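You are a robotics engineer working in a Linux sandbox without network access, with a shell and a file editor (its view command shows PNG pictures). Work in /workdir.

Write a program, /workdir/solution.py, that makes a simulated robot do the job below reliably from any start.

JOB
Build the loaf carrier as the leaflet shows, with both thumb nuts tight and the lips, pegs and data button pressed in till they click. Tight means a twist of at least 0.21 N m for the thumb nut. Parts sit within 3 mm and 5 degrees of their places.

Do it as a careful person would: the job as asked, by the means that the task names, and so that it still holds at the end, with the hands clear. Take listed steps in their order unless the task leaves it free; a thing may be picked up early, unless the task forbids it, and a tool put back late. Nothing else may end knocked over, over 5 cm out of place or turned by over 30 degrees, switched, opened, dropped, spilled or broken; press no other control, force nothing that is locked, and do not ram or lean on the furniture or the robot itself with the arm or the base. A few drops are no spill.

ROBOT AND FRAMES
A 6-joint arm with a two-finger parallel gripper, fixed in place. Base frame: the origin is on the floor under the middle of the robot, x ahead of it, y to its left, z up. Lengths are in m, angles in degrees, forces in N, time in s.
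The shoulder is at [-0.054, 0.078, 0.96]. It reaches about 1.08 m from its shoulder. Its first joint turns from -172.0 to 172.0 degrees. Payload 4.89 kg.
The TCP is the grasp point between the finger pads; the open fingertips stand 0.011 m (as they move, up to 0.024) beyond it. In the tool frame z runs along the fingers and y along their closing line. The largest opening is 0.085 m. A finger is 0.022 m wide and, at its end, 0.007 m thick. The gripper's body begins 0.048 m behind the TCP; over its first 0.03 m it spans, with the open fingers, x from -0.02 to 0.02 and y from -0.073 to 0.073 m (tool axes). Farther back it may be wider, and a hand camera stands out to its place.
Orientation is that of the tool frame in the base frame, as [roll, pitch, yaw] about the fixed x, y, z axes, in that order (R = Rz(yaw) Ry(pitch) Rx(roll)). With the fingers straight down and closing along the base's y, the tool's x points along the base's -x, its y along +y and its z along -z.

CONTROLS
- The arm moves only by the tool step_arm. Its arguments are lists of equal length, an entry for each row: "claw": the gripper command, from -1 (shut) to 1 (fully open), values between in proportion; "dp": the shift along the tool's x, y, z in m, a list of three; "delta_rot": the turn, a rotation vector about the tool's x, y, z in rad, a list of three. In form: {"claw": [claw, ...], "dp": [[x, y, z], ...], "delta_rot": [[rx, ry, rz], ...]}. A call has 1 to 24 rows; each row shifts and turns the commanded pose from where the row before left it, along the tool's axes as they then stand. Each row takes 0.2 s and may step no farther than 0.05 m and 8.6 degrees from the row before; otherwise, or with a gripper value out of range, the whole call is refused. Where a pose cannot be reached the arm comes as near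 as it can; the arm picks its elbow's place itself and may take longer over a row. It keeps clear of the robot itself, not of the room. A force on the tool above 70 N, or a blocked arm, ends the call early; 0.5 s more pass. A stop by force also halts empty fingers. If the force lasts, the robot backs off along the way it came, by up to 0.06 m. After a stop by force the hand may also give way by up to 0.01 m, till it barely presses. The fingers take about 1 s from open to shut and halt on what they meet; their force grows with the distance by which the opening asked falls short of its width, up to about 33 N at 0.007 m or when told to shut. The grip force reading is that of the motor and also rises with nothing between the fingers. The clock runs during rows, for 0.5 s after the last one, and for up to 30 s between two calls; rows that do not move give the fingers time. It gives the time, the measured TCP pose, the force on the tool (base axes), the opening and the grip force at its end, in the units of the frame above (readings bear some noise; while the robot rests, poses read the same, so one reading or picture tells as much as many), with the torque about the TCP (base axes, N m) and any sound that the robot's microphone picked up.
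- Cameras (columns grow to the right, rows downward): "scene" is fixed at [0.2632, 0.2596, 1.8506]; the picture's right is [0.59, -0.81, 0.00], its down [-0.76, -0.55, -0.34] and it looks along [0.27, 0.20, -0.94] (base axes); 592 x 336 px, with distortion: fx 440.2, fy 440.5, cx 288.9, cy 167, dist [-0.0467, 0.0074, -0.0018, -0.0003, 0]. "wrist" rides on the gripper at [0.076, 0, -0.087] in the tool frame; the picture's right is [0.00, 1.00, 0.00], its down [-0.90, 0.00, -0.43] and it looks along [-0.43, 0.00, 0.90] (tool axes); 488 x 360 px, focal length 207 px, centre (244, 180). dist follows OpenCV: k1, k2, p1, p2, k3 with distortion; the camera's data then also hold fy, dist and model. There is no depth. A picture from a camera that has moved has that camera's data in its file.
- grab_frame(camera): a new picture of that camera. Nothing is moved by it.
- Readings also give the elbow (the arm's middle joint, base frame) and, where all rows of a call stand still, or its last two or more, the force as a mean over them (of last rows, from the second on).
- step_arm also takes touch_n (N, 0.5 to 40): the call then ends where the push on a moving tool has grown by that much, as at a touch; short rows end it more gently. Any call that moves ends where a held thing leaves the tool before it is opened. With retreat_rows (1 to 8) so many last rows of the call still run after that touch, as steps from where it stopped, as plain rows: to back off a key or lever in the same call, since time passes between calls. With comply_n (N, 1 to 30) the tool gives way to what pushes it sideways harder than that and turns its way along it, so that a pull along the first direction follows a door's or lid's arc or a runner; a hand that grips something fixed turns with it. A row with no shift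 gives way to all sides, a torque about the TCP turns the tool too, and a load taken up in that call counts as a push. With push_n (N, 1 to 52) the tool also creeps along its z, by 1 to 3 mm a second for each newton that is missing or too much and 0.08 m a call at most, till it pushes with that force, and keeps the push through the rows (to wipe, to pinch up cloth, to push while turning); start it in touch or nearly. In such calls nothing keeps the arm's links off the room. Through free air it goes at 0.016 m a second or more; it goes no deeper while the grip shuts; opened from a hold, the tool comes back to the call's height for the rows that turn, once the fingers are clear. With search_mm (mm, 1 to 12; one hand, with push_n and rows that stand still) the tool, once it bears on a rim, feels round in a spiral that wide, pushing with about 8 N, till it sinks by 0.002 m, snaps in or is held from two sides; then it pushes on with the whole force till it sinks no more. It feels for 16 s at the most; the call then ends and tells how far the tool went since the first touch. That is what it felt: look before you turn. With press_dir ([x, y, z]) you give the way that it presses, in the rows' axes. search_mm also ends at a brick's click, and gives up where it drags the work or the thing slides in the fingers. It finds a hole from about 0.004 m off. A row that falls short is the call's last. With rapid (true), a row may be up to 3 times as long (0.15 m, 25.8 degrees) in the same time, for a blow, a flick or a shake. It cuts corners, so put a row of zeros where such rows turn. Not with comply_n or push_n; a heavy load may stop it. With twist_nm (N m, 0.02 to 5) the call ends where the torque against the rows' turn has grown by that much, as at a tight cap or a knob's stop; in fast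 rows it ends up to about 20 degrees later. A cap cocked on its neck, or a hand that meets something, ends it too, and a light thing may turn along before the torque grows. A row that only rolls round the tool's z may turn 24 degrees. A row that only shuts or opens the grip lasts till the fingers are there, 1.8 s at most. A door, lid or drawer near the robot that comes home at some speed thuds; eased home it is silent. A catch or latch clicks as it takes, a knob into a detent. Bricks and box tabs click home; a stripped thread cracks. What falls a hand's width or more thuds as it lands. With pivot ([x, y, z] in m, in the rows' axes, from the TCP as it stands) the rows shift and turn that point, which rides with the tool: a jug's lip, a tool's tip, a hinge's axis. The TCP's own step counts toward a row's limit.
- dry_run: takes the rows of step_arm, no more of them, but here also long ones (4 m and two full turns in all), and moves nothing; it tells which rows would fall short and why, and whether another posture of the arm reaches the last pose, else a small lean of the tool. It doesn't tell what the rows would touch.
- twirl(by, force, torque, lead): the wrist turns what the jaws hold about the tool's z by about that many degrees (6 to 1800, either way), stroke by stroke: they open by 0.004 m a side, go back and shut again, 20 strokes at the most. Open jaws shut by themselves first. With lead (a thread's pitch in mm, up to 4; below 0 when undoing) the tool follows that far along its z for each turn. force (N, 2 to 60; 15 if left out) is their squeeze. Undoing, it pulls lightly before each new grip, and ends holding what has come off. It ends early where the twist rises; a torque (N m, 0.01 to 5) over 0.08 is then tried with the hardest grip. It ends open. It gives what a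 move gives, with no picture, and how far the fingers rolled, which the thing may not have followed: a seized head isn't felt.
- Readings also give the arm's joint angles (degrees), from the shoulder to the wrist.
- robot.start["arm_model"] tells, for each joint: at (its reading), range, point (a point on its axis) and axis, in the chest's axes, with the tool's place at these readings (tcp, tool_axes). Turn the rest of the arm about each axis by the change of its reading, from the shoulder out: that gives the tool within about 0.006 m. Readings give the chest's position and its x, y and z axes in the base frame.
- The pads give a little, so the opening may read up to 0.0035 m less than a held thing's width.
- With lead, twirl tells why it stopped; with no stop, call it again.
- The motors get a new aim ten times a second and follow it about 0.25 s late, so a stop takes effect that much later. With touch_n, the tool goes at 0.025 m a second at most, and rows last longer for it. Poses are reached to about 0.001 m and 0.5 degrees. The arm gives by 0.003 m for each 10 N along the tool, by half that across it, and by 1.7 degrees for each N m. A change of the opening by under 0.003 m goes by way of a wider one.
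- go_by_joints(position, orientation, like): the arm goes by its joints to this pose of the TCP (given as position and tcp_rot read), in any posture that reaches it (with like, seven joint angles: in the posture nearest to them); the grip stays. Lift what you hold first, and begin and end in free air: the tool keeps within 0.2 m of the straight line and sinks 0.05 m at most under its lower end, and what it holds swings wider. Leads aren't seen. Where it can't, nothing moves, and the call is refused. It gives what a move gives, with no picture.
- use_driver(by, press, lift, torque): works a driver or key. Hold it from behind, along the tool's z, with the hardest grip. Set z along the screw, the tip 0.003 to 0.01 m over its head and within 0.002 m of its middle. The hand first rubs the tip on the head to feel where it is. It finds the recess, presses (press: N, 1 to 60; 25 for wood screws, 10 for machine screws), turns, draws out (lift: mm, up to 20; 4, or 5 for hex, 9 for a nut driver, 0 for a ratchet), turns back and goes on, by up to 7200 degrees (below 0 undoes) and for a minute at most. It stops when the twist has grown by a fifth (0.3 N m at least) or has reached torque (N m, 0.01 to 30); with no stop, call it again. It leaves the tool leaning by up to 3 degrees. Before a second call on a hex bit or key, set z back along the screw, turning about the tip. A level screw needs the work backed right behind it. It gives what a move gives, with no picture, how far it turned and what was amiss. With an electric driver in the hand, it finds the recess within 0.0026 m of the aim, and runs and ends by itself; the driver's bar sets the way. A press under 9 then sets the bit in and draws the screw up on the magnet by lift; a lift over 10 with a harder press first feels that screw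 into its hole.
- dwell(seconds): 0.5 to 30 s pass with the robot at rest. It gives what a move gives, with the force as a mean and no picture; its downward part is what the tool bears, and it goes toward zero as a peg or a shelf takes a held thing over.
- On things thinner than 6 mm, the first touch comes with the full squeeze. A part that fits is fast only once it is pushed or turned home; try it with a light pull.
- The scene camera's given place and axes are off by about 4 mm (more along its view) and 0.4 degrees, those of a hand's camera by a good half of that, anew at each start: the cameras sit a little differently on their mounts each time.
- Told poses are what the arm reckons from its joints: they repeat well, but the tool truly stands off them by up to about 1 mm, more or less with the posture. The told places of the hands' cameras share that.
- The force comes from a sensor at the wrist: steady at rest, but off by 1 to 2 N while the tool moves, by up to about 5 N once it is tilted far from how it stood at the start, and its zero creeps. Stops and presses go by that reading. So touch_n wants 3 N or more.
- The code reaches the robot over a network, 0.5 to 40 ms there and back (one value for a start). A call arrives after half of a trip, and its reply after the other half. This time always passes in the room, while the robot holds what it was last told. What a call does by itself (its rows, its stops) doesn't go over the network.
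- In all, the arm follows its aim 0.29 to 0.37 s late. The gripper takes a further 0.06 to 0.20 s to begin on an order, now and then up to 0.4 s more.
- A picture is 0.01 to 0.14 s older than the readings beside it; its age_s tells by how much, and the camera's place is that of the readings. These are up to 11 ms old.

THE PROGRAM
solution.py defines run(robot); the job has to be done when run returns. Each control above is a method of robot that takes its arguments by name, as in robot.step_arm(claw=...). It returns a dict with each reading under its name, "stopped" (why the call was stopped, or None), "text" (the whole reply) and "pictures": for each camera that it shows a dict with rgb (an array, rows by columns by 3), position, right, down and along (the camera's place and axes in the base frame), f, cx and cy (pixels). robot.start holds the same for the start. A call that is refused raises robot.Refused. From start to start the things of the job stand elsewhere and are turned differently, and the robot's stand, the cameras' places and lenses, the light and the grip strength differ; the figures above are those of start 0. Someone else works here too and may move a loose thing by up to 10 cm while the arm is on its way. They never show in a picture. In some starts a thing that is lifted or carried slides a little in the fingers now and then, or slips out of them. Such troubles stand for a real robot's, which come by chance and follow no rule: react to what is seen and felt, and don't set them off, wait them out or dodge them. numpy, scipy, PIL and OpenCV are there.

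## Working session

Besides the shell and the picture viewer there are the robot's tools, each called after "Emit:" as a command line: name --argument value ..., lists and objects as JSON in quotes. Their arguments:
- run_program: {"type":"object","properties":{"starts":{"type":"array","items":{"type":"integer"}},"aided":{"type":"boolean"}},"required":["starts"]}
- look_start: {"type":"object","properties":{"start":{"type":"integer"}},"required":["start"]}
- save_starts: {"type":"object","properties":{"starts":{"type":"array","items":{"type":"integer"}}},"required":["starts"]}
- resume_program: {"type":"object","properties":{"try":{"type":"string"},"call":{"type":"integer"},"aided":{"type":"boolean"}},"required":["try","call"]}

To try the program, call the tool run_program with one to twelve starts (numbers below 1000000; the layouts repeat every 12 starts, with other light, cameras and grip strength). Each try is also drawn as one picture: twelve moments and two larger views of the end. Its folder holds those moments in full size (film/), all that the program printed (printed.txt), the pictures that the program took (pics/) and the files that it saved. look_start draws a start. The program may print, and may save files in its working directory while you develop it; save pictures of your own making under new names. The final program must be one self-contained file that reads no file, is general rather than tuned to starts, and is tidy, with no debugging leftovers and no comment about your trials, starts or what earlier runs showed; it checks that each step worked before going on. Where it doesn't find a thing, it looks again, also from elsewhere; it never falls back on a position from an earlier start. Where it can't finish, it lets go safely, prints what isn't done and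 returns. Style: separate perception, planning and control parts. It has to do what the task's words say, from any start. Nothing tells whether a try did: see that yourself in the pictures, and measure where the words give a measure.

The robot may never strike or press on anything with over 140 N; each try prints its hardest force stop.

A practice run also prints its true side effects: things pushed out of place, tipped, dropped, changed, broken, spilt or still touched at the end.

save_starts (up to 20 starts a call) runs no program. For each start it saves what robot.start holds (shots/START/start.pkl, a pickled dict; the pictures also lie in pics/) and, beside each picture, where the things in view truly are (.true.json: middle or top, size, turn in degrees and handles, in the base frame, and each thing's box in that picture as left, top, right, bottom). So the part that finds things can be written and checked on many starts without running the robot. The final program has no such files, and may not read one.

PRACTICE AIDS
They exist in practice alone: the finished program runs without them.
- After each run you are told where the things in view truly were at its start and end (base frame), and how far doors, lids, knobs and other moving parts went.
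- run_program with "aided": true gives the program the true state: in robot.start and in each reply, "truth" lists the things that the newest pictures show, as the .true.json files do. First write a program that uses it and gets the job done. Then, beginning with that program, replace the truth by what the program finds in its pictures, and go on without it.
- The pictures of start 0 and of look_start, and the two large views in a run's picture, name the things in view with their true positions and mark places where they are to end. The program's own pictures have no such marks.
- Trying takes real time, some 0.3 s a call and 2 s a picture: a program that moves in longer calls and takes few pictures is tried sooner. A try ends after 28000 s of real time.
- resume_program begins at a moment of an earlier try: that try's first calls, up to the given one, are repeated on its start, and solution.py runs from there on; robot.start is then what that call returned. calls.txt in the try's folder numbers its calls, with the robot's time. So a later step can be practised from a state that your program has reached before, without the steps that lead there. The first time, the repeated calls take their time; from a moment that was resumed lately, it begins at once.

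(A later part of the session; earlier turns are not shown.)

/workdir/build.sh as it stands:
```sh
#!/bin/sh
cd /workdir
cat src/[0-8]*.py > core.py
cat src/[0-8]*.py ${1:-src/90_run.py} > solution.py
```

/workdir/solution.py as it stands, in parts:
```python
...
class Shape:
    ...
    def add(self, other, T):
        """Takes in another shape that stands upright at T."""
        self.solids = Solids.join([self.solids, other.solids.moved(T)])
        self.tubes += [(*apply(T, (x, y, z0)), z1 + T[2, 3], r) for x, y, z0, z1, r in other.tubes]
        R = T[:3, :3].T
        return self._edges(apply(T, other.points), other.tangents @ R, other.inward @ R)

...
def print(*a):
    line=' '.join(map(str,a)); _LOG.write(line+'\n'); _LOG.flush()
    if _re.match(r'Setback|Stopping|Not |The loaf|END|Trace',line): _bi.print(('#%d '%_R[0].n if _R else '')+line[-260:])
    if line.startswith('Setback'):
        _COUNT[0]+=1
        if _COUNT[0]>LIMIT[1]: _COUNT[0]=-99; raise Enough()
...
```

View /workdir/runs/034_start246/film.png

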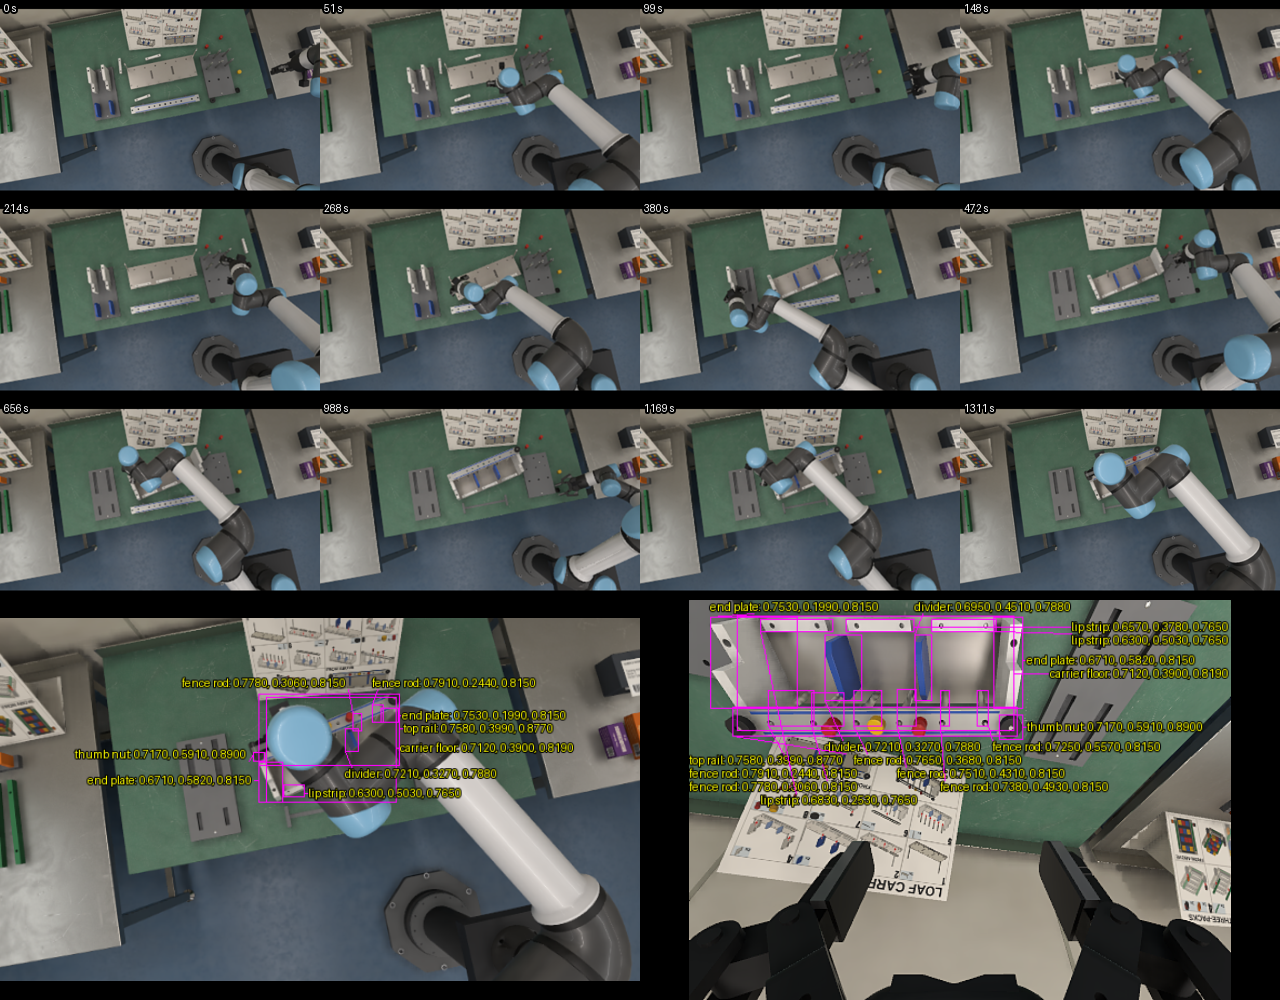

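```bash
cd /workdir; ./build.sh; sed -n 1,22p solution.py; tail -10 solution.py; echo ---; grep -n -i -E "truth|open\(|pickle|\.json|np\.load|imwrite|debug|TODO|trial|earlier run|layout|start [0-9]" solution.py; echo --- prints; grep -n "print(" solution.py; awk 'length>110' solution.py; python - <<'EOF'
import ast,re,collections
src=open('/workdir/solution.py').read(); tree=ast.parse(src)
words=collections.Counter(re.findall(r'\w+',src))
names=set()
for n in ast.walk(tree):
    if isinstance(n,(ast.FunctionDef,ast.ClassDef)): names.add(n.name)
    if isinstance(n,ast.Name) and isinstance(n.ctx,ast.Store): names.add(n.id)
    if isinstance(n,ast.Attribute) and isinstance(n.ctx,ast.Store): names.add(n.attr)
    if isinstance(n,ast.alias): names.add((n.asname or n.name).split('.')[0])
print('used once:',sorted(k for k in names if words[k]<2))
EOF
md5sum solution.py; wc -l solution.py
```

```text
"""Builds the loaf carrier in the leaflet's order: lips, dividers, end plates, rods, rail,
thumb nuts, data button and pegs.

Perception fits the known shapes of the parts to pictures of the hand's camera. Planning picks
holds and free ways that the arm can reach. Control takes each part, fits it by feel and checks
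by sound, torque and a look that it sits. After a setback the robot looks again and goes on from
what it sees. Lengths are in m, angles in degrees, forces in N.
"""

import copy
import itertools
from collections import namedtuple
from functools import cached_property, lru_cache

import cv2
import numpy as np
from scipy import ndimage
from scipy.spatial import cKDTree
from scipy.spatial.transform import Rotation

# ======================================================================
# Geometry: frames and solids


def run(robot):
    job = Job(robot)
    try:
        job.build()
    except (Impasse, Trouble, robot.Refused) as trouble:
        print(f'Stopping: {trouble}.')
    finally:
        job.finish()
---
2460:        strokes = (self.planner.stroke(thing, shift) for shift in self._shifts_to_open(thing))
2464:    def _shifts_to_open(self, thing):
--- prints
1067:def footprint(kind, up):
1131:        peaks = [p for p in overview.peaks(colours, *footprint(kind, (0, 0, 1)))
1165:                          overview.peaks(COLOURS[kind], *footprint(kind, tuple(up)))]
1280:            peaks = [p for p in local.peaks(COLOURS[kind], *footprint(kind, tuple(up)))
3286:                print(f'Setback: {setback}.')
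3369:        print(f'Not mounted and fast: {left}.' if left else 'The loaf carrier is built.')
3377:        print(f'Stopping: {trouble}.')
used once: []
70b0629394703142b50fb21ef8a63a9b  solution.py
3379 solution.py
```

```bash
cd /workdir; cat src/20_parts.py
```

```text
# ======================================================================
# Parts: their shapes and their places on the carrier floor
# ======================================================================
# The floor's frame lies in the middle of its top face, x toward the fence, z up.

BENCH_Z = 0.74
PLATE = 0.016                       # thickness of the floor and of the racks
REST_HEIGHT = 0.012
FENCE_X, LIP_X, SLOT_X, DOWEL_X = 0.046, -0.057, -0.004, -0.044
END_Y, SLOT_Y, LIP_Y, PIN_Y = 0.196, 0.064, 0.128, 0.034
ROD_YS = (0.16, 0.096, 0.032, -0.032, -0.096, -0.16)
RAIL_Z, RAIL_TOP, TIE_TOP = 0.116, 0.124, 0.141
PIN_HEIGHT, DOWEL_HEIGHT, TIP_LENGTH, STUB = 0.011, 0.016, 0.011, 0.007
NUT_BOSS, NUT_HEIGHT, ROD_RADIUS = 0.007, 0.019, 0.006
PITCH = 1.25                        # mm


def floor_shape():
    s = Shape().box((-0.066, -0.204, -PLATE), (0.066, 0.204, 0), 0.006)
    for y in ROD_YS:
        s.hole(FENCE_X, y, 0, 0.0042)
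    for side in (-1, 1):
        s.loop([(SLOT_X + a * 0.0254, side * SLOT_Y + b * 0.0054, 0)
                for a, b in ((-1, -1), (1, -1), (1, 1), (-1, 1))])
        s.cylinder(FENCE_X, side * END_Y, 0, TIE_TOP, 0.004, rims=(False, True))
        s.cylinder(DOWEL_X, side * END_Y, 0, DOWEL_HEIGHT, 0.003, rims=(False, True))
        for y in (-LIP_Y, 0, LIP_Y):
            s.cylinder(LIP_X, y + side * PIN_Y, 0, PIN_HEIGHT, 0.0025, rims=(False, False))
    return s


def lip_shape():
    s = Shape().box((-0.007, -0.048, 0), (0.007, 0.048, 0.016))
    for y, z in itertools.product((-PIN_Y, PIN_Y), (0, 0.016)):
        s.hole(0, y, z, 0.0027)
    return s


def divider_shape():
    half = [(0.025, -0.011), (0.025, 0), (0.04, 0), (0.04, 0.062), (0.028, 0.074)]
    corners = half + [(-x, z) for x, z in reversed(half)]
    s = Shape().prism([(x, -0.005, z) for x, z in corners], (0, 0.01, 0))
    s.block((-0.04, -0.005, 0), (0.04, 0.005, 0.062))
    s.block((-0.028, -0.005, -0.0), (0.028, 0.005, 0.074))
    s.block((-0.025, -0.005, -0.011), (0.025, 0.005, 0.001))
    for side in (-1, 1):
        s.solid(pose((side * 0.028, 0, 0.062), turn(Y, 45)), (0.00848, 0.005, 0.00848))
    return s


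def end_plate_shape():
    corners = [(-0.066, 0), (0.066, 0), (0.066, 0.116), (-0.022, 0.116), (-0.022, 0.076),
               (-0.066, 0.076)]
    s = Shape().prism([(x, -0.008, z) for x, z in corners], (0, 0.016, 0))
    s.block((-0.066, -0.008, 0), (0.066, 0.008, 0.076))
    s.block((-0.022, -0.008, 0), (0.066, 0.008, 0.116))
    for z in (0, 0.116):
        s.hole(FENCE_X, 0, z, 0.0044)
    for z in (0, 0.076):
        s.hole(DOWEL_X, 0, z, 0.0034)
    return s


def rod_shape():
    s = Shape().cylinder(0, 0, 0, RAIL_Z, ROD_RADIUS)
    s.cylinder(0, 0, RAIL_Z, RAIL_Z + 0.007, 0.004, rims=(True, False))
    s.cylinder(0, 0, -0.007, 0, 0.004, rims=(False, True))
    for z in (-TIP_LENGTH, RAIL_Z + TIP_LENGTH):
        s.circle(0, 0, z, 0.002)
    return s.solid(pose((0, 0, RAIL_Z / 2)), (0.002, 0.002, RAIL_Z / 2 + TIP_LENGTH), True)


def rail_shape():
    s = Shape().box((-0.02, -0.204, 0), (0.02, 0.204, 0.008), 0.006)
    holes = [(y, 0.00465) for y in ROD_YS + (-END_Y, END_Y)]
    for y, r in holes + [(-SLOT_Y, 0.00415), (SLOT_Y, 0.00415), (0, 0.00565)]:
        s.hole(0, y, 0.008, r)
    return s


def nut_shape():
    s = Shape().cylinder(0, 0, NUT_BOSS, NUT_HEIGHT, 0.0158)
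    s.cylinder(0, 0, 0, NUT_BOSS + 0.001, 0.008, rims=(True, False))
    return s.hole(0, 0, NUT_HEIGHT, 0.0039).hole(0, 0, 0, 0.0039)


def peg_shape():
    s = Shape().cylinder(0, 0, -STUB, 0.001, 0.003, rims=(False, False))
    s.cylinder(0, 0, 0, 0.004, 0.01).cylinder(0, 0, 0.003, 0.015, 0.0064, rims=(False, False))
    s.cylinder(0, 0, 0.014, 0.025, 0.01).circle(0, 0, 0.028, 0.007)
    return s.solid(pose((0, 0, 0.0265)), (0.007, 0.007, 0.0015), True)


def button_shape():
    s = Shape().cylinder(0, 0, -STUB, 0.001, 0.0045, rims=(False, False))
    s.cylinder(0, 0, 0, 0.0143, 0.012).circle(0, 0, 0.016, 0.0105)
    return s.solid(pose((0, 0, 0.015)), (0.0105, 0.0105, 0.001), True)


def plate_rack_shape():
    return Shape().box((-0.152, -0.075, -PLATE), (0.152, 0.075, 0), 0.006)


def rod_rack_shape():
    s = Shape().box((-0.13, -0.082, -PLATE), (0.13, 0.082, 0), 0.006)
    return s.hole(-0.03, -0.058, 0, 0.0042).hole(-0.03, 0, 0, 0.0057).hole(-0.03, 0.058, 0, 0.0042)


def rest_shape():
    s = Shape().block((-0.006, -0.125, -0.012), (0.006, 0.125, -0.004))
    for y in (-0.128, 0.128):
        s.box((-0.031, y - 0.005, -0.012), (0.031, y + 0.005, 0))
    return s


def leaflet_shape():
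    """The leaflet leans back on a stand; the frame lies in the middle of its lower edge."""
    lean = turn(Y, 30)
    s = Shape().loop([lean @ (0, y, z) for y, z in
                      ((-0.21, 0), (0.21, 0), (0.21, 0.304), (-0.21, 0.304))], 0.01)
    s.solid(pose(lean @ (0.003, 0, 0.152), lean), (0.003, 0.214, 0.152))
    return s.block((0.008, -0.216, 0), (0.19, 0.216, 0.005))


SHAPES = {'floor': floor_shape(), 'lip': lip_shape(), 'divider': divider_shape(),
          'end plate': end_plate_shape(), 'rod': rod_shape(), 'rail': rail_shape(),
          'nut': nut_shape(), 'peg': peg_shape(), 'button': button_shape(),
          'plate rack': plate_rack_shape(), 'rod rack': rod_rack_shape(),
          'rest': rest_shape(), 'leaflet': leaflet_shape()}

BENCH = Shape().block((-1, -2, BENCH_Z - 0.5), (2, 2, BENCH_Z)).solids

STOCK = {'plate rack': [(kind, (x, y, z)) for kind, x, z in
                        (('divider', -0.096, 0), ('end plate', 0.074, -0.012)) for y in (-0.04, 0.04)],
         'rod rack': [('rod', (x, y, 0)) for x in (0.045, 0.105) for y in (-0.058, 0, 0.058)]}
SLOTS = {'plate rack': STOCK['plate rack'] + [('end plate', (-0.078, 0, 0))],
         'rod rack': STOCK['rod rack'] + [('peg', (-0.03, -0.058, 0)), ('peg', (-0.03, 0.058, 0)),
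                                          ('button', (-0.03, 0, 0))]}


def slot_solids(kind, T, depth):
    """Solids that fill the slots in the floor or in the plate rack to a depth; none for other kinds."""
    slots = {'floor': [('divider', p) for p in PLACES['divider']], 'plate rack': STOCK['plate rack']}
    slots = slots.get(kind, [])
    halves = [(0.028 if part == 'divider' else 0.069, 0.011, depth) for part, _ in slots]
    return Solids([T @ pose((x, y, 0)) for _, (x, y, _) in slots], halves, [False] * len(slots))


PLACES = {'lip': [(LIP_X, y, 0) for y in (LIP_Y, 0, -LIP_Y)],
          'divider': [(SLOT_X, y, 0) for y in (SLOT_Y, -SLOT_Y)],
          'end plate': [(0, y, 0) for y in (END_Y, -END_Y)],
          'rod': [(FENCE_X, y, 0) for y in ROD_YS],
          'rail': [(FENCE_X, 0, RAIL_Z)],
          'nut': [(FENCE_X, y, RAIL_TOP) for y in (END_Y, -END_Y)],
          'button': [(FENCE_X, 0, RAIL_TOP)],
          'peg': [(FENCE_X, y, RAIL_TOP) for y in (SLOT_Y, -SLOT_Y)]}

ROD_HOLES = {'floor': PLACES['rod'], 'rod rack': [p for _, p in STOCK['rod rack']]}

# The height above its place at which a part first meets what it goes into or over.
ENTRY = {'lip': PIN_HEIGHT, 'divider': 0.011, 'end plate': TIE_TOP, 'rod': TIP_LENGTH,
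         'rail': TIE_TOP - RAIL_Z, 'nut': TIE_TOP - RAIL_TOP, 'peg': STUB, 'button': STUB}

STUBBY = ('nut', 'peg', 'button')
ROUND = ('rod',) + STUBBY
SNAPS = ('lip', 'peg', 'button')

# The ways in which a part can rest, as the upward direction in its own frame. They are
# ranked by the number of quarter turns in the hand that it takes to set the part upright.
RESTS = {'lip': [(Z, 0), (Y, 1), (-Y, 1), (X, 2), (-Z, 2)],
         'divider': [(Z, 0), (Y, 1)],
         'end plate': [(Z, 0), (-X, 1), (Y, 2), (-Y, 2)],
         'rod': [(X, 1)],
         'rail': [(Z, 0)],
         'nut': [(Z, 0), (X, 1), (-X, 1), (-Z, 2)],
         'peg': [(Z, 0), (X, 1), (-X, 1), (-Z, 2)],
         'button': [(Z, 0), (X, 1), (-X, 1), (-Z, 2)]}
TURNED_OVER = pose((0, 0, 0.016), turn(X, 180))     # the motion that leaves a lip looking the same


def resting(kind, up, point, yaw=0.0, level=BENCH_Z):
    """The pose of a part that rests on a level, with its middle over a point."""
    shape, R = SHAPES[kind], turn(Z, yaw) @ rotation_between(up, Z)
    middle = R @ shape.middle
    return pose((point[0] - middle[0], point[1] - middle[1], level - shape.extent(R)[0][2]), R)


# ---- the hand, in the tool frame --------------------------------------

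FULL_OPENING = 0.085
CAMERA_AT = np.array([0.076, 0, -0.087])


def fingertip_z(opening):
    """How far the fingertips stand beyond the TCP; the linkage swings them on an arc."""
    return 0.011 + np.sqrt(0.0575 ** 2 - (opening / 2 - 0.0057) ** 2) - 0.044


def _bar(shape, a, b, half_x, half_thickness):
    """A flat link between two (y, z) points."""
    a, b = np.array((0, *a)), np.array((0, *b))
    along = unit(b - a)
    shape.solid(pose((a + b) / 2, np.stack([X, np.cross(along, X), along], 1)),
                (half_x, half_thickness, np.linalg.norm(b - a) / 2))


@lru_cache(maxsize=64)
def finger_solids(opening):
    s, tip, y = Shape(), fingertip_z(opening), opening / 2
    shut = 1 - opening / FULL_OPENING
    crank = (0.063 - 0.005 * shut ** 2, -0.088 + 0.024 * shut)
    for k in (-1, 1):
        s.block((-0.011, k * y, tip - 0.0375), (0.011, k * (y + 0.0075), tip))
        s.block((-0.008, k * (y + 0.004), tip - 0.045), (0.008, k * (y + 0.0135), tip - 0.007))
        s.block((-0.014, k * (y + 0.002), tip - 0.055), (0.014, k * (y + 0.031), tip - 0.04))
        _bar(s, (k * 0.013, -0.077), (k * (y + 0.008), tip - 0.044), 0.02, 0.007)
        _bar(s, (k * crank[0], crank[1] - 0.004), (k * (y + 0.025), tip - 0.045), 0.014, 0.007)
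        _bar(s, (k * 0.03, -0.083), (k * crank[0], crank[1]), 0.014, 0.008)
    return s.solids


def pads_shape():
    """The edges of the fully open pads that the hand's camera sees."""
    s = Shape()
    for k in (-1, 1):
        face, inner, outer = k * 0.0427, k * 0.044, k * 0.04923
        s.line((0.011, inner, -0.0265), (0.011, inner, 0.007), 0.005)
        s.line((0.011, outer, -0.0265), (0.011, outer, -0.003), 0.005)
        s.line((0.011, inner, -0.0265), (0.011, outer, -0.0265), 0.002)
        s.line((-0.011, face, -0.0265), (-0.011, face, 0.007), 0.005)
        s.line((-0.008, face, 0.011), (0.008, face, 0.011), 0.004)
    return s


def palm_solids():
    s = Shape().solid(pose((0, 0, -0.125)), (0.038, 0.038, 0.03), True)
    s.block((-0.031, -0.042, -0.1), (0.031, 0.042, -0.07))
    s.block((-0.02, -0.028, -0.075), (0.02, 0.028, -0.047))
    s.block((-0.057, -0.022, -0.13), (-0.025, 0.022, -0.084))
    return s.solids


def camera_solids():
    R = turn(Y, -25.5)
    s = Shape().solid(pose((0.0825, 0, -0.1), R), (0.015, 0.022, 0.015))
    return s.solid(pose((0.058, 0, -0.114), R), (0.025, 0.012, 0.005)).solids


PADS, PALM, CAMERA_BODY = pads_shape(), palm_solids(), camera_solids()
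```

Emit:
run_program --starts '[1008,1009,1010,1011,1012,1013,1014,1015,1016,1017,1018,1019]' --aided false

```text
start 1008: the program ran to its end; ended at 1134 s after 451 calls; force stops 0; side effects: none; picture: runs/035_start1008/film.png
truly, at the start (base frame, m): carrier floor middle [0.656, 0.44, 0.819], turned -89.0 degrees; end plate middle [0.66, 0.81, 0.802], turned -90.0 degrees; divider middle [0.49, 0.81, 0.787], turned -90.0 degrees; end plate middle [0.66, 0.73, 0.802], turned -90.0 degrees; divider middle [0.49, 0.73, 0.787], turned -90.0 degrees; fence rod middle [0.615, 0.138, 0.814], turned -90.0 degrees; fence rod middle [0.615, 0.08, 0.814], turned -90.0 degrees; fence rod middle [0.615, 0.022, 0.814], turned -90.0 degrees; fence rod middle [0.675, 0.138, 0.814], turned -90.0 degrees; fence rod middle [0.675, 0.08, 0.814], turned -90.0 degrees; fence rod middle [0.675, 0.022, 0.814], turned -90.0 degrees; top rail middle [0.455, 0.425, 0.756], turned -90.0 degrees; lip strip middle [0.399, 0.695, 0.748], turned -87.0 degrees; lip strip middle [0.486, 0.655, 0.748], turned 2.0 degrees; lip strip middle [0.52, 0.299, 0.748], turned 74.0 degrees; thumb nut middle [0.419, 0.415, 0.749], turned -143.0 degrees
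truly, at the end (base frame, m): carrier floor middle [0.647, 0.427, 0.819], turned -87.0 degrees; end plate middle [0.638, 0.623, 0.815], turned -87.0 degrees; divider middle [0.639, 0.491, 0.788], turned -87.0 degrees; end plate middle [0.655, 0.231, 0.815], turned -87.0 degrees; divider middle [0.645, 0.363, 0.788], turned -88.0 degrees; fence rod middle [0.694, 0.397, 0.815], turned -73.0 degrees; fence rod middle [0.691, 0.461, 0.815], turned -57.0 degrees; fence rod middle [0.688, 0.526, 0.815], turned -42.0 degrees; fence rod middle [0.7, 0.269, 0.815], turned -27.0 degrees; fence rod middle [0.685, 0.589, 0.815], turned -27.0 degrees; fence rod middle [0.697, 0.333, 0.815], turned -57.0 degrees; top rail middle [0.693, 0.429, 0.877], turned -87.0 degrees; lip strip middle [0.59, 0.425, 0.765], turned -87.0 degrees; lip strip middle [0.596, 0.297, 0.765], turned 93.0 degrees; lip strip middle [0.584, 0.553, 0.765], turned 93.0 degrees; thumb nut middle [0.702, 0.234, 0.89], turned 160.0 degrees
Setback: the lip does not look as expected.
The loaf carrier is built.

start 1009: the program ran to its end; ended at 1228 s after 515 calls; force stops 0; side effects: none; picture: runs/035_start1009/film.png
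truly, at the start (base frame, m): carrier floor middle [0.752, 0.402, 0.819], turned -89.0 degrees; end plate middle [0.76, 0.76, 0.802], turned -90.0 degrees; divider middle [0.59, 0.76, 0.787], turned -90.0 degrees; end plate middle [0.76, 0.68, 0.802], turned -90.0 degrees; divider middle [0.59, 0.68, 0.787], turned -90.0 degrees; fence rod middle [0.715, 0.088, 0.814], turned -90.0 degrees; fence rod middle [0.715, 0.03, 0.814], turned -90.0 degrees; fence rod middle [0.715, -0.028, 0.814], turned -90.0 degrees; fence rod middle [0.775, 0.088, 0.814], turned -90.0 degrees; fence rod middle [0.775, 0.03, 0.814], turned -90.0 degrees; fence rod middle [0.775, -0.028, 0.814], turned -90.0 degrees; top rail middle [0.555, 0.375, 0.756], turned -90.0 degrees; lip strip middle [0.623, 0.502, 0.748], turned -87.0 degrees; lip strip middle [0.883, 0.588, 0.748], turned -84.0 degrees; lip strip middle [0.85, 0.216, 0.748], turned 82.0 degrees; thumb nut middle [0.703, -0.106, 0.749], turned -62.0 degrees
truly, at the end (base frame, m): carrier floor middle [0.717, 0.376, 0.819], turned -80.0 degrees; end plate middle [0.682, 0.568, 0.815], turned -79.0 degrees; divider middle [0.701, 0.438, 0.788], turned -80.0 degrees; fence rod middle [0.769, 0.353, 0.815], turned -67.0 degrees; fence rod middle [0.757, 0.415, 0.815], turned -49.0 degrees; fence rod middle [0.734, 0.542, 0.815], turned 11.0 degrees; top rail middle [0.763, 0.384, 0.877], turned -80.0 degrees; lip strip middle [0.638, 0.491, 0.765], turned -80.0 degrees; lip strip middle [0.661, 0.365, 0.765], turned 100.0 degrees; thumb nut middle [0.798, 0.191, 0.89], turned -67.0 degrees; thumb nut middle [0.727, 0.577, 0.89], turned 70.0 degrees; data button middle [0.763, 0.384, 0.885], turned -63.0 degrees
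Setback: a part has slipped in the fingers.
The loaf carrier is built.

start 1010: the program ran to its end; ended at 1162 s after 459 calls; force stops 0; side effects: none; picture: runs/035_start1010/film.png
truly, at the start (base frame, m): carrier floor middle [0.65, 0.425, 0.819], turned -90.0 degrees; end plate middle [0.66, 0.81, 0.802], turned -90.0 degrees; divider middle [0.49, 0.81, 0.787], turned -90.0 degrees; end plate middle [0.66, 0.73, 0.802], turned -90.0 degrees; divider middle [0.49, 0.73, 0.787], turned -90.0 degrees; fence rod middle [0.615, 0.138, 0.814], turned -90.0 degrees; fence rod middle [0.615, 0.08, 0.814], turned -90.0 degrees; fence rod middle [0.615, 0.022, 0.814], turned -90.0 degrees; fence rod middle [0.675, 0.138, 0.814], turned -90.0 degrees; fence rod middle [0.675, 0.08, 0.814], turned -90.0 degrees; fence rod middle [0.675, 0.022, 0.814], turned -90.0 degrees; top rail middle [0.455, 0.425, 0.756], turned -90.0 degrees; lip strip middle [0.497, 0.902, 0.748], turned -53.0 degrees; lip strip middle [0.612, 0.653, 0.748], turned -177.0 degrees; lip strip middle [0.67, 0.183, 0.748], turned 159.0 degrees; thumb nut middle [0.623, -0.019, 0.749], turned -115.0 degrees
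truly, at the end (base frame, m): carrier floor middle [0.644, 0.424, 0.819], turned -89.0 degrees; end plate middle [0.64, 0.62, 0.815], turned -88.0 degrees; divider middle [0.638, 0.488, 0.788], turned -89.0 degrees; end plate middle [0.649, 0.229, 0.815], turned -89.0 degrees; divider middle [0.642, 0.361, 0.788], turned -88.0 degrees; fence rod middle [0.691, 0.394, 0.815], turned -66.0 degrees; fence rod middle [0.689, 0.458, 0.815], turned -58.0 degrees; fence rod middle [0.688, 0.521, 0.815], turned -45.0 degrees; fence rod middle [0.694, 0.266, 0.815], turned -29.0 degrees; fence rod middle [0.686, 0.586, 0.815], turned -15.0 degrees; fence rod middle [0.693, 0.33, 0.815], turned -59.0 degrees; top rail middle [0.69, 0.426, 0.877], turned -89.0 degrees; lip strip middle [0.591, 0.295, 0.765], turned -89.0 degrees; lip strip middle [0.587, 0.423, 0.765], turned -89.0 degrees; lip strip middle [0.584, 0.551, 0.765], turned -89.0 degrees; thumb nut middle [0.686, 0.622, 0.89], turned -25.0 degrees
Setback: a part has slipped in the fingers.
The loaf carrier is built.

start 1011: the program ran to its end; ended at 1045 s after 422 calls; force stops 0; side effects: none; picture: runs/035_start1011/film.png
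truly, at the start (base frame, m): carrier floor middle [0.714, 0.358, 0.819], turned -89.0 degrees; end plate middle [0.71, 0.76, 0.802], turned -90.0 degrees; divider middle [0.54, 0.76, 0.787], turned -90.0 degrees; end plate middle [0.71, 0.68, 0.802], turned -90.0 degrees; divider middle [0.54, 0.68, 0.787], turned -90.0 degrees; fence rod middle [0.665, 0.088, 0.814], turned -90.0 degrees; fence rod middle [0.665, 0.03, 0.814], turned -90.0 degrees; fence rod middle [0.665, -0.028, 0.814], turned -90.0 degrees; fence rod middle [0.725, 0.088, 0.814], turned -90.0 degrees; fence rod middle [0.725, 0.03, 0.814], turned -90.0 degrees; fence rod middle [0.725, -0.028, 0.814], turned -90.0 degrees; top rail middle [0.505, 0.375, 0.756], turned -90.0 degrees; lip strip middle [0.582, 0.521, 0.748], turned -112.0 degrees; lip strip middle [0.814, 0.224, 0.748], turned -91.0 degrees; lip strip middle [0.579, -0.127, 0.748], turned -38.0 degrees; thumb nut middle [0.544, 0.042, 0.765], turned -18.0 degrees
truly, at the end (base frame, m): carrier floor middle [0.709, 0.356, 0.819], turned -87.0 degrees; end plate middle [0.699, 0.552, 0.815], turned -87.0 degrees; divider middle [0.702, 0.42, 0.788], turned -88.0 degrees; end plate middle [0.718, 0.16, 0.815], turned -87.0 degrees; divider middle [0.707, 0.292, 0.788], turned -87.0 degrees; fence rod middle [0.757, 0.326, 0.815], turned -72.0 degrees; fence rod middle [0.754, 0.39, 0.815], turned -57.0 degrees; fence rod middle [0.751, 0.454, 0.815], turned -57.0 degrees; fence rod middle [0.762, 0.198, 0.815], turned -148.0 degrees; fence rod middle [0.759, 0.262, 0.815], turned -58.0 degrees; fence rod middle [0.748, 0.518, 0.815], turned 3.0 degrees; top rail middle [0.755, 0.358, 0.877], turned -87.0 degrees; lip strip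 middle [0.652, 0.353, 0.765], turned -87.0 degrees; lip strip middle [0.658, 0.226, 0.765], turned -87.0 degrees; lip strip middle [0.646, 0.481, 0.765], turned 93.0 degrees; thumb nut middle [0.746, 0.554, 0.89], turned -15.0 degrees
The loaf carrier is built.

start 1012: the program ran to its end; ended at 1144 s after 480 calls; force stops 0; side effects: none; picture: runs/035_start1012/film.png
truly, at the start (base frame, m): carrier floor middle [0.75, 0.375, 0.819], turned -90.0 degrees; end plate middle [0.76, 0.76, 0.802], turned -90.0 degrees; divider middle [0.59, 0.76, 0.787], turned -90.0 degrees; end plate middle [0.76, 0.68, 0.802], turned -90.0 degrees; divider middle [0.59, 0.68, 0.787], turned -90.0 degrees; fence rod middle [0.715, 0.088, 0.814], turned -90.0 degrees; fence rod middle [0.715, 0.03, 0.814], turned -90.0 degrees; fence rod middle [0.715, -0.028, 0.814], turned -90.0 degrees; fence rod middle [0.775, 0.088, 0.814], turned -90.0 degrees; fence rod middle [0.775, 0.03, 0.814], turned -90.0 degrees; fence rod middle [0.775, -0.028, 0.814], turned -90.0 degrees; top rail middle [0.555, 0.375, 0.756], turned -90.0 degrees; lip strip middle [0.628, 0.616, 0.748], turned 169.0 degrees; lip strip middle [0.617, 0.415, 0.748], turned -66.0 degrees; lip strip middle [0.926, 0.126, 0.748], turned -1.0 degrees; thumb nut middle [0.82, -0.063, 0.749], turned 0.0 degrees
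truly, at the end (base frame, m): carrier floor middle [0.721, 0.366, 0.819], turned -82.0 degrees; end plate middle [0.692, 0.56, 0.815], turned -81.0 degrees; divider middle [0.708, 0.429, 0.788], turned -82.0 degrees; end plate middle [0.75, 0.172, 0.815], turned -82.0 degrees; divider middle [0.727, 0.302, 0.788], turned -81.0 degrees; fence rod middle [0.772, 0.342, 0.815], turned -91.0 degrees; fence rod middle [0.762, 0.405, 0.815], turned -52.0 degrees; fence rod middle [0.753, 0.468, 0.815], turned -52.0 degrees; fence rod middle [0.79, 0.214, 0.815], turned -158.0 degrees; fence rod middle [0.743, 0.531, 0.815], turned 8.0 degrees; fence rod middle [0.781, 0.278, 0.815], turned -67.0 degrees; top rail middle [0.767, 0.374, 0.877], turned -82.0 degrees; lip strip middle [0.665, 0.358, 0.765], turned -81.0 degrees; lip strip middle [0.646, 0.484, 0.765], turned -82.0 degrees; lip strip middle [0.684, 0.231, 0.765], turned 98.0 degrees; thumb nut middle [0.738, 0.567, 0.89], turned 18.0 degrees
Setback: the lip does not look as expected.
The loaf carrier is built.

start 1013: the program ran to its end; ended at 1067 s after 427 calls; force stops 0; side effects: none; picture: runs/035_start1013/film.png
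truly, at the start (base frame, m): carrier floor middle [0.654, 0.462, 0.819], turned -91.0 degrees; end plate middle [0.66, 0.81, 0.802], turned -90.0 degrees; divider middle [0.49, 0.81, 0.787], turned -90.0 degrees; end plate middle [0.66, 0.73, 0.802], turned -90.0 degrees; divider middle [0.49, 0.73, 0.787], turned -90.0 degrees; fence rod middle [0.615, 0.138, 0.814], turned -90.0 degrees; fence rod middle [0.615, 0.08, 0.814], turned -90.0 degrees; fence rod middle [0.615, 0.022, 0.814], turned -90.0 degrees; fence rod middle [0.675, 0.138, 0.814], turned -90.0 degrees; fence rod middle [0.675, 0.08, 0.814], turned -90.0 degrees; fence rod middle [0.675, 0.022, 0.814], turned -90.0 degrees; top rail middle [0.455, 0.425, 0.756], turned -90.0 degrees; lip strip middle [0.522, 0.603, 0.748], turned -83.0 degrees; lip strip middle [0.546, 0.328, 0.748], turned -84.0 degrees; lip strip middle [0.838, 0.094, 0.748], turned -50.0 degrees; thumb nut middle [0.508, 0.072, 0.765], turned -172.0 degrees
truly, at the end (base frame, m): carrier floor middle [0.634, 0.441, 0.819], turned -86.0 degrees; end plate middle [0.622, 0.636, 0.815], turned -86.0 degrees; divider middle [0.625, 0.504, 0.788], turned -86.0 degrees; end plate middle [0.647, 0.245, 0.815], turned -87.0 degrees; divider middle [0.635, 0.376, 0.788], turned -86.0 degrees; fence rod middle [0.682, 0.411, 0.815], turned -72.0 degrees; fence rod middle [0.678, 0.476, 0.815], turned -57.0 degrees; fence rod middle [0.674, 0.539, 0.815], turned -41.0 degrees; fence rod middle [0.691, 0.284, 0.815], turned -147.0 degrees; fence rod middle [0.669, 0.603, 0.815], turned -11.0 degrees; fence rod middle [0.687, 0.347, 0.815], turned -56.0 degrees; top rail middle [0.68, 0.443, 0.877], turned -86.0 degrees; lip strip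 middle [0.577, 0.437, 0.765], turned -86.0 degrees; lip strip middle [0.569, 0.565, 0.765], turned -86.0 degrees; lip strip middle [0.586, 0.309, 0.765], turned 94.0 degrees; thumb nut middle [0.667, 0.639, 0.89], turned -165.0 degrees
The loaf carrier is built.

start 1014: the program ran to its end; ended at 1212 s after 495 calls; force stops 0; side effects: none; picture: runs/035_start1014/film.png
truly, at the start (base frame, m): carrier floor middle [0.75, 0.406, 0.819], turned -89.0 degrees; end plate middle [0.76, 0.81, 0.802], turned -90.0 degrees; divider middle [0.59, 0.81, 0.787], turned -90.0 degrees; end plate middle [0.76, 0.73, 0.802], turned -90.0 degrees; divider middle [0.59, 0.73, 0.787], turned -90.0 degrees; fence rod middle [0.715, 0.138, 0.814], turned -90.0 degrees; fence rod middle [0.715, 0.08, 0.814], turned -90.0 degrees; fence rod middle [0.715, 0.022, 0.814], turned -90.0 degrees; fence rod middle [0.775, 0.138, 0.814], turned -90.0 degrees; fence rod middle [0.775, 0.08, 0.814], turned -90.0 degrees; fence rod middle [0.775, 0.022, 0.814], turned -90.0 degrees; top rail middle [0.555, 0.425, 0.756], turned -90.0 degrees; lip strip middle [0.836, 0.648, 0.748], turned 176.0 degrees; lip strip middle [0.852, 0.441, 0.748], turned 95.0 degrees; lip strip middle [0.617, 0.55, 0.748], turned -81.0 degrees; thumb nut middle [0.553, -0.015, 0.752], turned -57.0 degrees
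truly, at the end (base frame, m): carrier floor middle [0.714, 0.39, 0.819], turned -78.0 degrees; end plate middle [0.754, 0.198, 0.815], turned -78.0 degrees; divider middle [0.696, 0.452, 0.788], turned -78.0 degrees; end plate middle [0.674, 0.582, 0.815], turned -78.0 degrees; divider middle [0.723, 0.327, 0.788], turned -78.0 degrees; fence rod middle [0.766, 0.368, 0.815], turned -78.0 degrees; fence rod middle [0.753, 0.431, 0.815], turned -63.0 degrees; fence rod middle [0.74, 0.494, 0.815], turned -48.0 degrees; fence rod middle [0.792, 0.244, 0.815], turned -18.0 degrees; fence rod middle [0.727, 0.556, 0.815], turned -18.0 degrees; fence rod middle [0.778, 0.306, 0.815], turned -63.0 degrees; top rail middle [0.759, 0.4, 0.877], turned -78.0 degrees; lip strip middle [0.684, 0.253, 0.765], turned 102.0 degrees; lip strip middle [0.658, 0.379, 0.765], turned 102.0 degrees; lip strip middle [0.632, 0.504, 0.765], turned -78.0 degrees; thumb nut middle [0.719, 0.592, 0.89], turned -101.0 degrees
Setback: the tie rod cannot be taken.
Setback: the tie rod cannot be taken.
Setback: the tie rod cannot be taken.
Setback: the tie rod cannot be taken.
Setback: the tie rod cannot be taken.
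Setback: the tie rod cannot be taken.
Setback: the peg does not look as expected.
The loaf carrier is built.

start 1015: the program ran to its end; ended at 1060 s after 420 calls; force stops 0; side effects: none; picture: runs/035_start1015/film.png
truly, at the start (base frame, m): carrier floor middle [0.65, 0.375, 0.819], turned -90.0 degrees; end plate middle [0.66, 0.76, 0.802], turned -90.0 degrees; divider middle [0.49, 0.76, 0.787], turned -90.0 degrees; end plate middle [0.66, 0.68, 0.802], turned -90.0 degrees; divider middle [0.49, 0.68, 0.787], turned -90.0 degrees; fence rod middle [0.615, 0.088, 0.814], turned -90.0 degrees; fence rod middle [0.615, 0.03, 0.814], turned -90.0 degrees; fence rod middle [0.615, -0.028, 0.814], turned -90.0 degrees; fence rod middle [0.675, 0.088, 0.814], turned -90.0 degrees; fence rod middle [0.675, 0.03, 0.814], turned -90.0 degrees; fence rod middle [0.675, -0.028, 0.814], turned -90.0 degrees; top rail middle [0.455, 0.375, 0.756], turned -90.0 degrees; lip strip middle [0.532, 0.448, 0.748], turned 74.0 degrees; lip strip middle [0.406, 0.475, 0.748], turned 85.0 degrees; lip strip middle [0.529, -0.128, 0.748], turned 176.0 degrees; thumb nut middle [0.716, 0.06, 0.749], turned 133.0 degrees
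truly, at the end (base frame, m): carrier floor middle [0.649, 0.375, 0.819], turned -90.0 degrees; end plate middle [0.649, 0.571, 0.815], turned -90.0 degrees; divider middle [0.645, 0.439, 0.788], turned -90.0 degrees; end plate middle [0.65, 0.179, 0.815], turned -90.0 degrees; divider middle [0.645, 0.311, 0.788], turned -90.0 degrees; fence rod middle [0.696, 0.343, 0.815], turned -75.0 degrees; fence rod middle [0.696, 0.407, 0.815], turned -60.0 degrees; fence rod middle [0.696, 0.471, 0.815], turned -47.0 degrees; fence rod middle [0.696, 0.215, 0.815], turned -30.0 degrees; fence rod middle [0.695, 0.535, 0.815], turned 0.0 degrees; fence rod middle [0.695, 0.279, 0.815], turned -60.0 degrees; top rail middle [0.696, 0.375, 0.877], turned -90.0 degrees; lip strip middle [0.593, 0.247, 0.765], turned 90.0 degrees; lip strip middle [0.592, 0.375, 0.765], turned 90.0 degrees; lip strip middle [0.592, 0.503, 0.765], turned -90.0 degrees; thumb nut middle [0.695, 0.571, 0.89], turned 115.0 degrees
The loaf carrier is built.

start 1016: the program ran to its end; ended at 1178 s after 481 calls; force stops 0; side effects: none; picture: runs/035_start1016/film.png
truly, at the start (base frame, m): carrier floor middle [0.634, 0.498, 0.819], turned -88.0 degrees; end plate middle [0.66, 0.86, 0.802], turned -90.0 degrees; divider middle [0.49, 0.86, 0.787], turned -90.0 degrees; end plate middle [0.66, 0.78, 0.802], turned -90.0 degrees; divider middle [0.49, 0.78, 0.787], turned -90.0 degrees; fence rod middle [0.615, 0.188, 0.814], turned -90.0 degrees; fence rod middle [0.615, 0.13, 0.814], turned -90.0 degrees; fence rod middle [0.615, 0.072, 0.814], turned -90.0 degrees; fence rod middle [0.675, 0.188, 0.814], turned -90.0 degrees; fence rod middle [0.675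, 0.13, 0.814], turned -90.0 degrees; fence rod middle [0.675, 0.072, 0.814], turned -90.0 degrees; top rail middle [0.455, 0.475, 0.756], turned -90.0 degrees; lip strip middle [0.514, 0.541, 0.748], turned -98.0 degrees; lip strip middle [0.398, 0.597, 0.748], turned -74.0 degrees; lip strip middle [0.519, 0.366, 0.748], turned -69.0 degrees; thumb nut middle [0.449, 0.009, 0.749], turned -74.0 degrees
truly, at the end (base frame, m): carrier floor middle [0.611, 0.474, 0.819], turned -83.0 degrees; end plate middle [0.585, 0.669, 0.815], turned -82.0 degrees; divider middle [0.598, 0.537, 0.788], turned -82.0 degrees; end plate middle [0.636, 0.28, 0.815], turned -82.0 degrees; divider middle [0.615, 0.411, 0.788], turned -83.0 degrees; fence rod middle [0.66, 0.449, 0.815], turned -68.0 degrees; fence rod middle [0.653, 0.513, 0.815], turned -53.0 degrees; fence rod middle [0.644, 0.576, 0.815], turned -52.0 degrees; fence rod middle [0.677, 0.322, 0.815], turned -142.0 degrees; fence rod middle [0.635, 0.639, 0.815], turned -22.0 degrees; fence rod middle [0.669, 0.386, 0.815], turned -68.0 degrees; top rail middle [0.657, 0.481, 0.877], turned -82.0 degrees; lip strip middle [0.554, 0.467, 0.765], turned -83.0 degrees; lip strip middle [0.538, 0.594, 0.765], turned -83.0 degrees; lip strip middle [0.571, 0.34, 0.765], turned -83.0 degrees; thumb nut middle [0.631, 0.675, 0.89], turned 20.0 degrees
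The loaf carrier is built.

start 1017: the program ran to its end; ended at 1181 s after 453 calls; force stops 0; side effects: none; picture: runs/035_start1017/film.png
truly, at the start (base frame, m): carrier floor middle [0.581, 0.12, 0.819], turned -90.0 degrees; end plate middle [0.61, 0.51, 0.802], turned -90.0 degrees; divider middle [0.44, 0.51, 0.787], turned -90.0 degrees; end plate middle [0.61, 0.43, 0.802], turned -90.0 degrees; divider middle [0.44, 0.43, 0.787], turned -90.0 degrees; fence rod middle [0.565, -0.162, 0.814], turned -90.0 degrees; fence rod middle [0.565, -0.22, 0.814], turned -90.0 degrees; fence rod middle [0.565, -0.278, 0.814], turned -90.0 degrees; fence rod middle [0.625, -0.162, 0.814], turned -90.0 degrees; fence rod middle [0.625, -0.22, 0.814], turned -90.0 degrees; fence rod middle [0.625, -0.278, 0.814], turned -90.0 degrees; top rail middle [0.405, 0.125, 0.756], turned -90.0 degrees; lip strip middle [0.655, 0.358, 0.748], turned -172.0 degrees; lip strip middle [0.462, 0.259, 0.748], turned -74.0 degrees; lip strip middle [0.356, 0.229, 0.748], turned 88.0 degrees; thumb nut middle [0.624, -0.121, 0.749], turned 179.0 degrees
truly, at the end (base frame, m): carrier floor middle [0.581, 0.12, 0.819], turned -90.0 degrees; end plate middle [0.581, -0.076, 0.815], turned -89.0 degrees; divider middle [0.577, 0.056, 0.788], turned -90.0 degrees; end plate middle [0.581, 0.316, 0.815], turned -90.0 degrees; divider middle [0.576, 0.183, 0.788], turned -90.0 degrees; fence rod middle [0.627, 0.216, 0.815], turned -45.0 degrees; fence rod middle [0.627, 0.152, 0.815], turned -45.0 degrees; fence rod middle [0.627, 0.088, 0.815], turned -45.0 degrees; fence rod middle [0.627, 0.024, 0.815], turned -75.0 degrees; fence rod middle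 [0.626, 0.28, 0.815], turned 0.0 degrees; fence rod middle [0.628, -0.04, 0.815], turned -105.0 degrees; top rail middle [0.626, 0.121, 0.877], turned -90.0 degrees; lip strip middle [0.524, 0.119, 0.765], turned 90.0 degrees; lip strip middle [0.524, -0.009, 0.765], turned 90.0 degrees; lip strip middle [0.523, 0.247, 0.765], turned 90.0 degrees; thumb nut middle [0.628, -0.076, 0.89], turned 38.0 degrees
The loaf carrier is built.

start 1018: the program ran to its end; ended at 1093 s after 436 calls; force stops 0; side effects: none; picture: runs/035_start1018/film.png
truly, at the start (base frame, m): carrier floor middle [0.628, 0.432, 0.819], turned -86.0 degrees; end plate middle [0.61, 0.81, 0.802], turned -90.0 degrees; divider middle [0.44, 0.81, 0.787], turned -90.0 degrees; end plate middle [0.61, 0.73, 0.802], turned -90.0 degrees; divider middle [0.44, 0.73, 0.787], turned -90.0 degrees; fence rod middle [0.565, 0.138, 0.814], turned -90.0 degrees; fence rod middle [0.565, 0.08, 0.814], turned -90.0 degrees; fence rod middle [0.565, 0.022, 0.814], turned -90.0 degrees; fence rod middle [0.625, 0.138, 0.814], turned -90.0 degrees; fence rod middle [0.625, 0.08, 0.814], turned -90.0 degrees; fence rod middle [0.625, 0.022, 0.814], turned -90.0 degrees; top rail middle [0.405, 0.425, 0.756], turned -90.0 degrees; lip strip middle [0.358, 0.613, 0.748], turned 85.0 degrees; lip strip middle [0.482, 0.406, 0.748], turned -132.0 degrees; lip strip middle [0.365, 0.139, 0.748], turned -72.0 degrees; thumb nut middle [0.459, 0.265, 0.749], turned -98.0 degrees
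truly, at the end (base frame, m): carrier floor middle [0.628, 0.432, 0.819], turned -86.0 degrees; end plate middle [0.614, 0.627, 0.815], turned -86.0 degrees; divider middle [0.619, 0.495, 0.788], turned -86.0 degrees; end plate middle [0.642, 0.236, 0.815], turned -86.0 degrees; divider middle [0.629, 0.367, 0.788], turned -86.0 degrees; fence rod middle [0.676, 0.403, 0.815], turned -71.0 degrees; fence rod middle [0.671, 0.467, 0.815], turned -56.0 degrees; fence rod middle [0.667, 0.531, 0.815], turned -40.0 degrees; fence rod middle [0.686, 0.276, 0.815], turned -26.0 degrees; fence rod middle [0.662, 0.594, 0.815], turned -11.0 degrees; fence rod middle [0.681, 0.339, 0.815], turned -56.0 degrees; top rail middle [0.674, 0.434, 0.877], turned -86.0 degrees; lip strip middle [0.58, 0.3, 0.765], turned 94.0 degrees; lip strip middle [0.571, 0.428, 0.765], turned -86.0 degrees; lip strip middle [0.562, 0.555, 0.765], turned 94.0 degrees; thumb nut middle [0.688, 0.24, 0.89], turned -133.0 degrees
The loaf carrier is built.

start 1019: the program ran to its end; ended at 1106 s after 456 calls; force stops 0; side effects: none; picture: runs/035_start1019/film.png
truly, at the start (base frame, m): carrier floor middle [0.636, 0.37, 0.819], turned -90.0 degrees; end plate middle [0.61, 0.81, 0.802], turned -90.0 degrees; divider middle [0.44, 0.81, 0.787], turned -90.0 degrees; end plate middle [0.61, 0.73, 0.802], turned -90.0 degrees; divider middle [0.44, 0.73, 0.787], turned -90.0 degrees; fence rod middle [0.565, 0.138, 0.814], turned -90.0 degrees; fence rod middle [0.565, 0.08, 0.814], turned -90.0 degrees; fence rod middle [0.565, 0.022, 0.814], turned -90.0 degrees; fence rod middle [0.625, 0.138, 0.814], turned -90.0 degrees; fence rod middle [0.625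, 0.08, 0.814], turned -90.0 degrees; fence rod middle [0.625, 0.022, 0.814], turned -90.0 degrees; top rail middle [0.405, 0.425, 0.756], turned -90.0 degrees; lip strip middle [0.502, 0.565, 0.748], turned 94.0 degrees; lip strip middle [0.464, 0.477, 0.748], turned -93.0 degrees; lip strip middle [0.531, 0.272, 0.748], turned -98.0 degrees; thumb nut middle [0.53, 0.377, 0.749], turned -157.0 degrees
truly, at the end (base frame, m): carrier floor middle [0.635, 0.37, 0.819], turned -90.0 degrees; end plate middle [0.634, 0.174, 0.815], turned -90.0 degrees; divider middle [0.631, 0.434, 0.788], turned -90.0 degrees; end plate middle [0.635, 0.566, 0.815], turned -90.0 degrees; divider middle [0.631, 0.306, 0.788], turned -90.0 degrees; fence rod middle [0.681, 0.338, 0.815], turned -75.0 degrees; fence rod middle [0.681, 0.402, 0.815], turned -60.0 degrees; fence rod middle [0.681, 0.466, 0.815], turned -45.0 degrees; fence rod middle [0.68, 0.209, 0.815], turned 150.0 degrees; fence rod middle [0.681, 0.53, 0.815], turned -15.0 degrees; fence rod middle [0.681, 0.273, 0.815], turned -60.0 degrees; top rail middle [0.68, 0.369, 0.877], turned -90.0 degrees; lip strip middle [0.578, 0.37, 0.765], turned 90.0 degrees; lip strip middle [0.579, 0.498, 0.765], turned -90.0 degrees; lip strip middle [0.577, 0.242, 0.765], turned 89.0 degrees; thumb nut middle [0.682, 0.566, 0.89], turned -175.0 degrees
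Setback: the peg does not look as expected.
The loaf carrier is built.
```

```bash
cd /workdir; ls runs/035_start1014 runs/035_start1014/film; head -5 runs/035_start1014/calls.txt | cut -c1-300; grep -n -i "twirl" runs/035_start1014/calls.txt | cut -c1-300; grep -c -i "snap\|click" runs/035_start1014/calls.txt; cat runs/035_start1014/printed.txt; python - <<'EOF'
import cv2,glob,numpy as np
ims=[]
for d in sorted(glob.glob('runs/035_*')):
    f=sorted(glob.glob(d+'/film/*'))
    print(d,[x.split('/')[-1] for x in f[-3:]])
    break
EOF
grep -n "def pull" -A22 src/60_grasps.py
```

```text
runs/035_start1014:
calls.txt
film
film.png
pics
printed.txt
solution.py

runs/035_start1014/film:
00_0s.png
01_40s.png
02_104s.png
03_140s.png
04_175s.png
05_249s.png
06_310s.png
07_439s.png
08_546s.png
09_770s.png
10_1110s.png
11_1212s.png
1 0.0 s grab_frame
2 1.7 s step_arm
3 6.8 s step_arm
4 6.8 s grab_frame
5 10.3 s step_arm
346:346 700.8 s twirl
350:350 770.1 s twirl
353:353 808.8 s twirl
391:391 930.6 s twirl
395:395 999.8 s twirl
399:399 1041.0 s twirl
0
Setback: the tie rod cannot be taken.
Setback: the tie rod cannot be taken.
Setback: the tie rod cannot be taken.
Setback: the tie rod cannot be taken.
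Setback: the tie rod cannot be taken.
Setback: the tie rod cannot be taken.
Setback: the peg does not look as expected.
The loaf carrier is built.
runs/035_start1008 ['09_618s.png', '10_991s.png', '11_1134s.png']
294:    def pull(self, scene, rod, shift):
295-        """A pose that takes the floor by a tie rod, as low as there is room for the pull."""
296-        beside = self.space(ROD_OPENING, without=[scene.floor] + scene.mounted())
297-        for height, lean in itertools.product((0.03, 0.06, 0.134), (0, 15, 30, 45)):
298-            tool = self.reach_for(apply(scene.floor.T, rod + height * Z), ROD_OPENING, 0.008, [lean])
299-            if tool is not None and beside.passes(Space.line(tool, shifted(tool, shift)), 0.004):
300-                return tool
301-        return None
302-
303-    def over_nut(self, T, yaw=None):
304-        """The pose that turns a nut at T."""
305-        yaw = heading(T[:3, 3] - self.chain.base) if yaw is None else yaw
306-        return pose(apply(T, HOLDS['nut'][0].tool[:3, 3]), facing(yaw))
307-
308-
```

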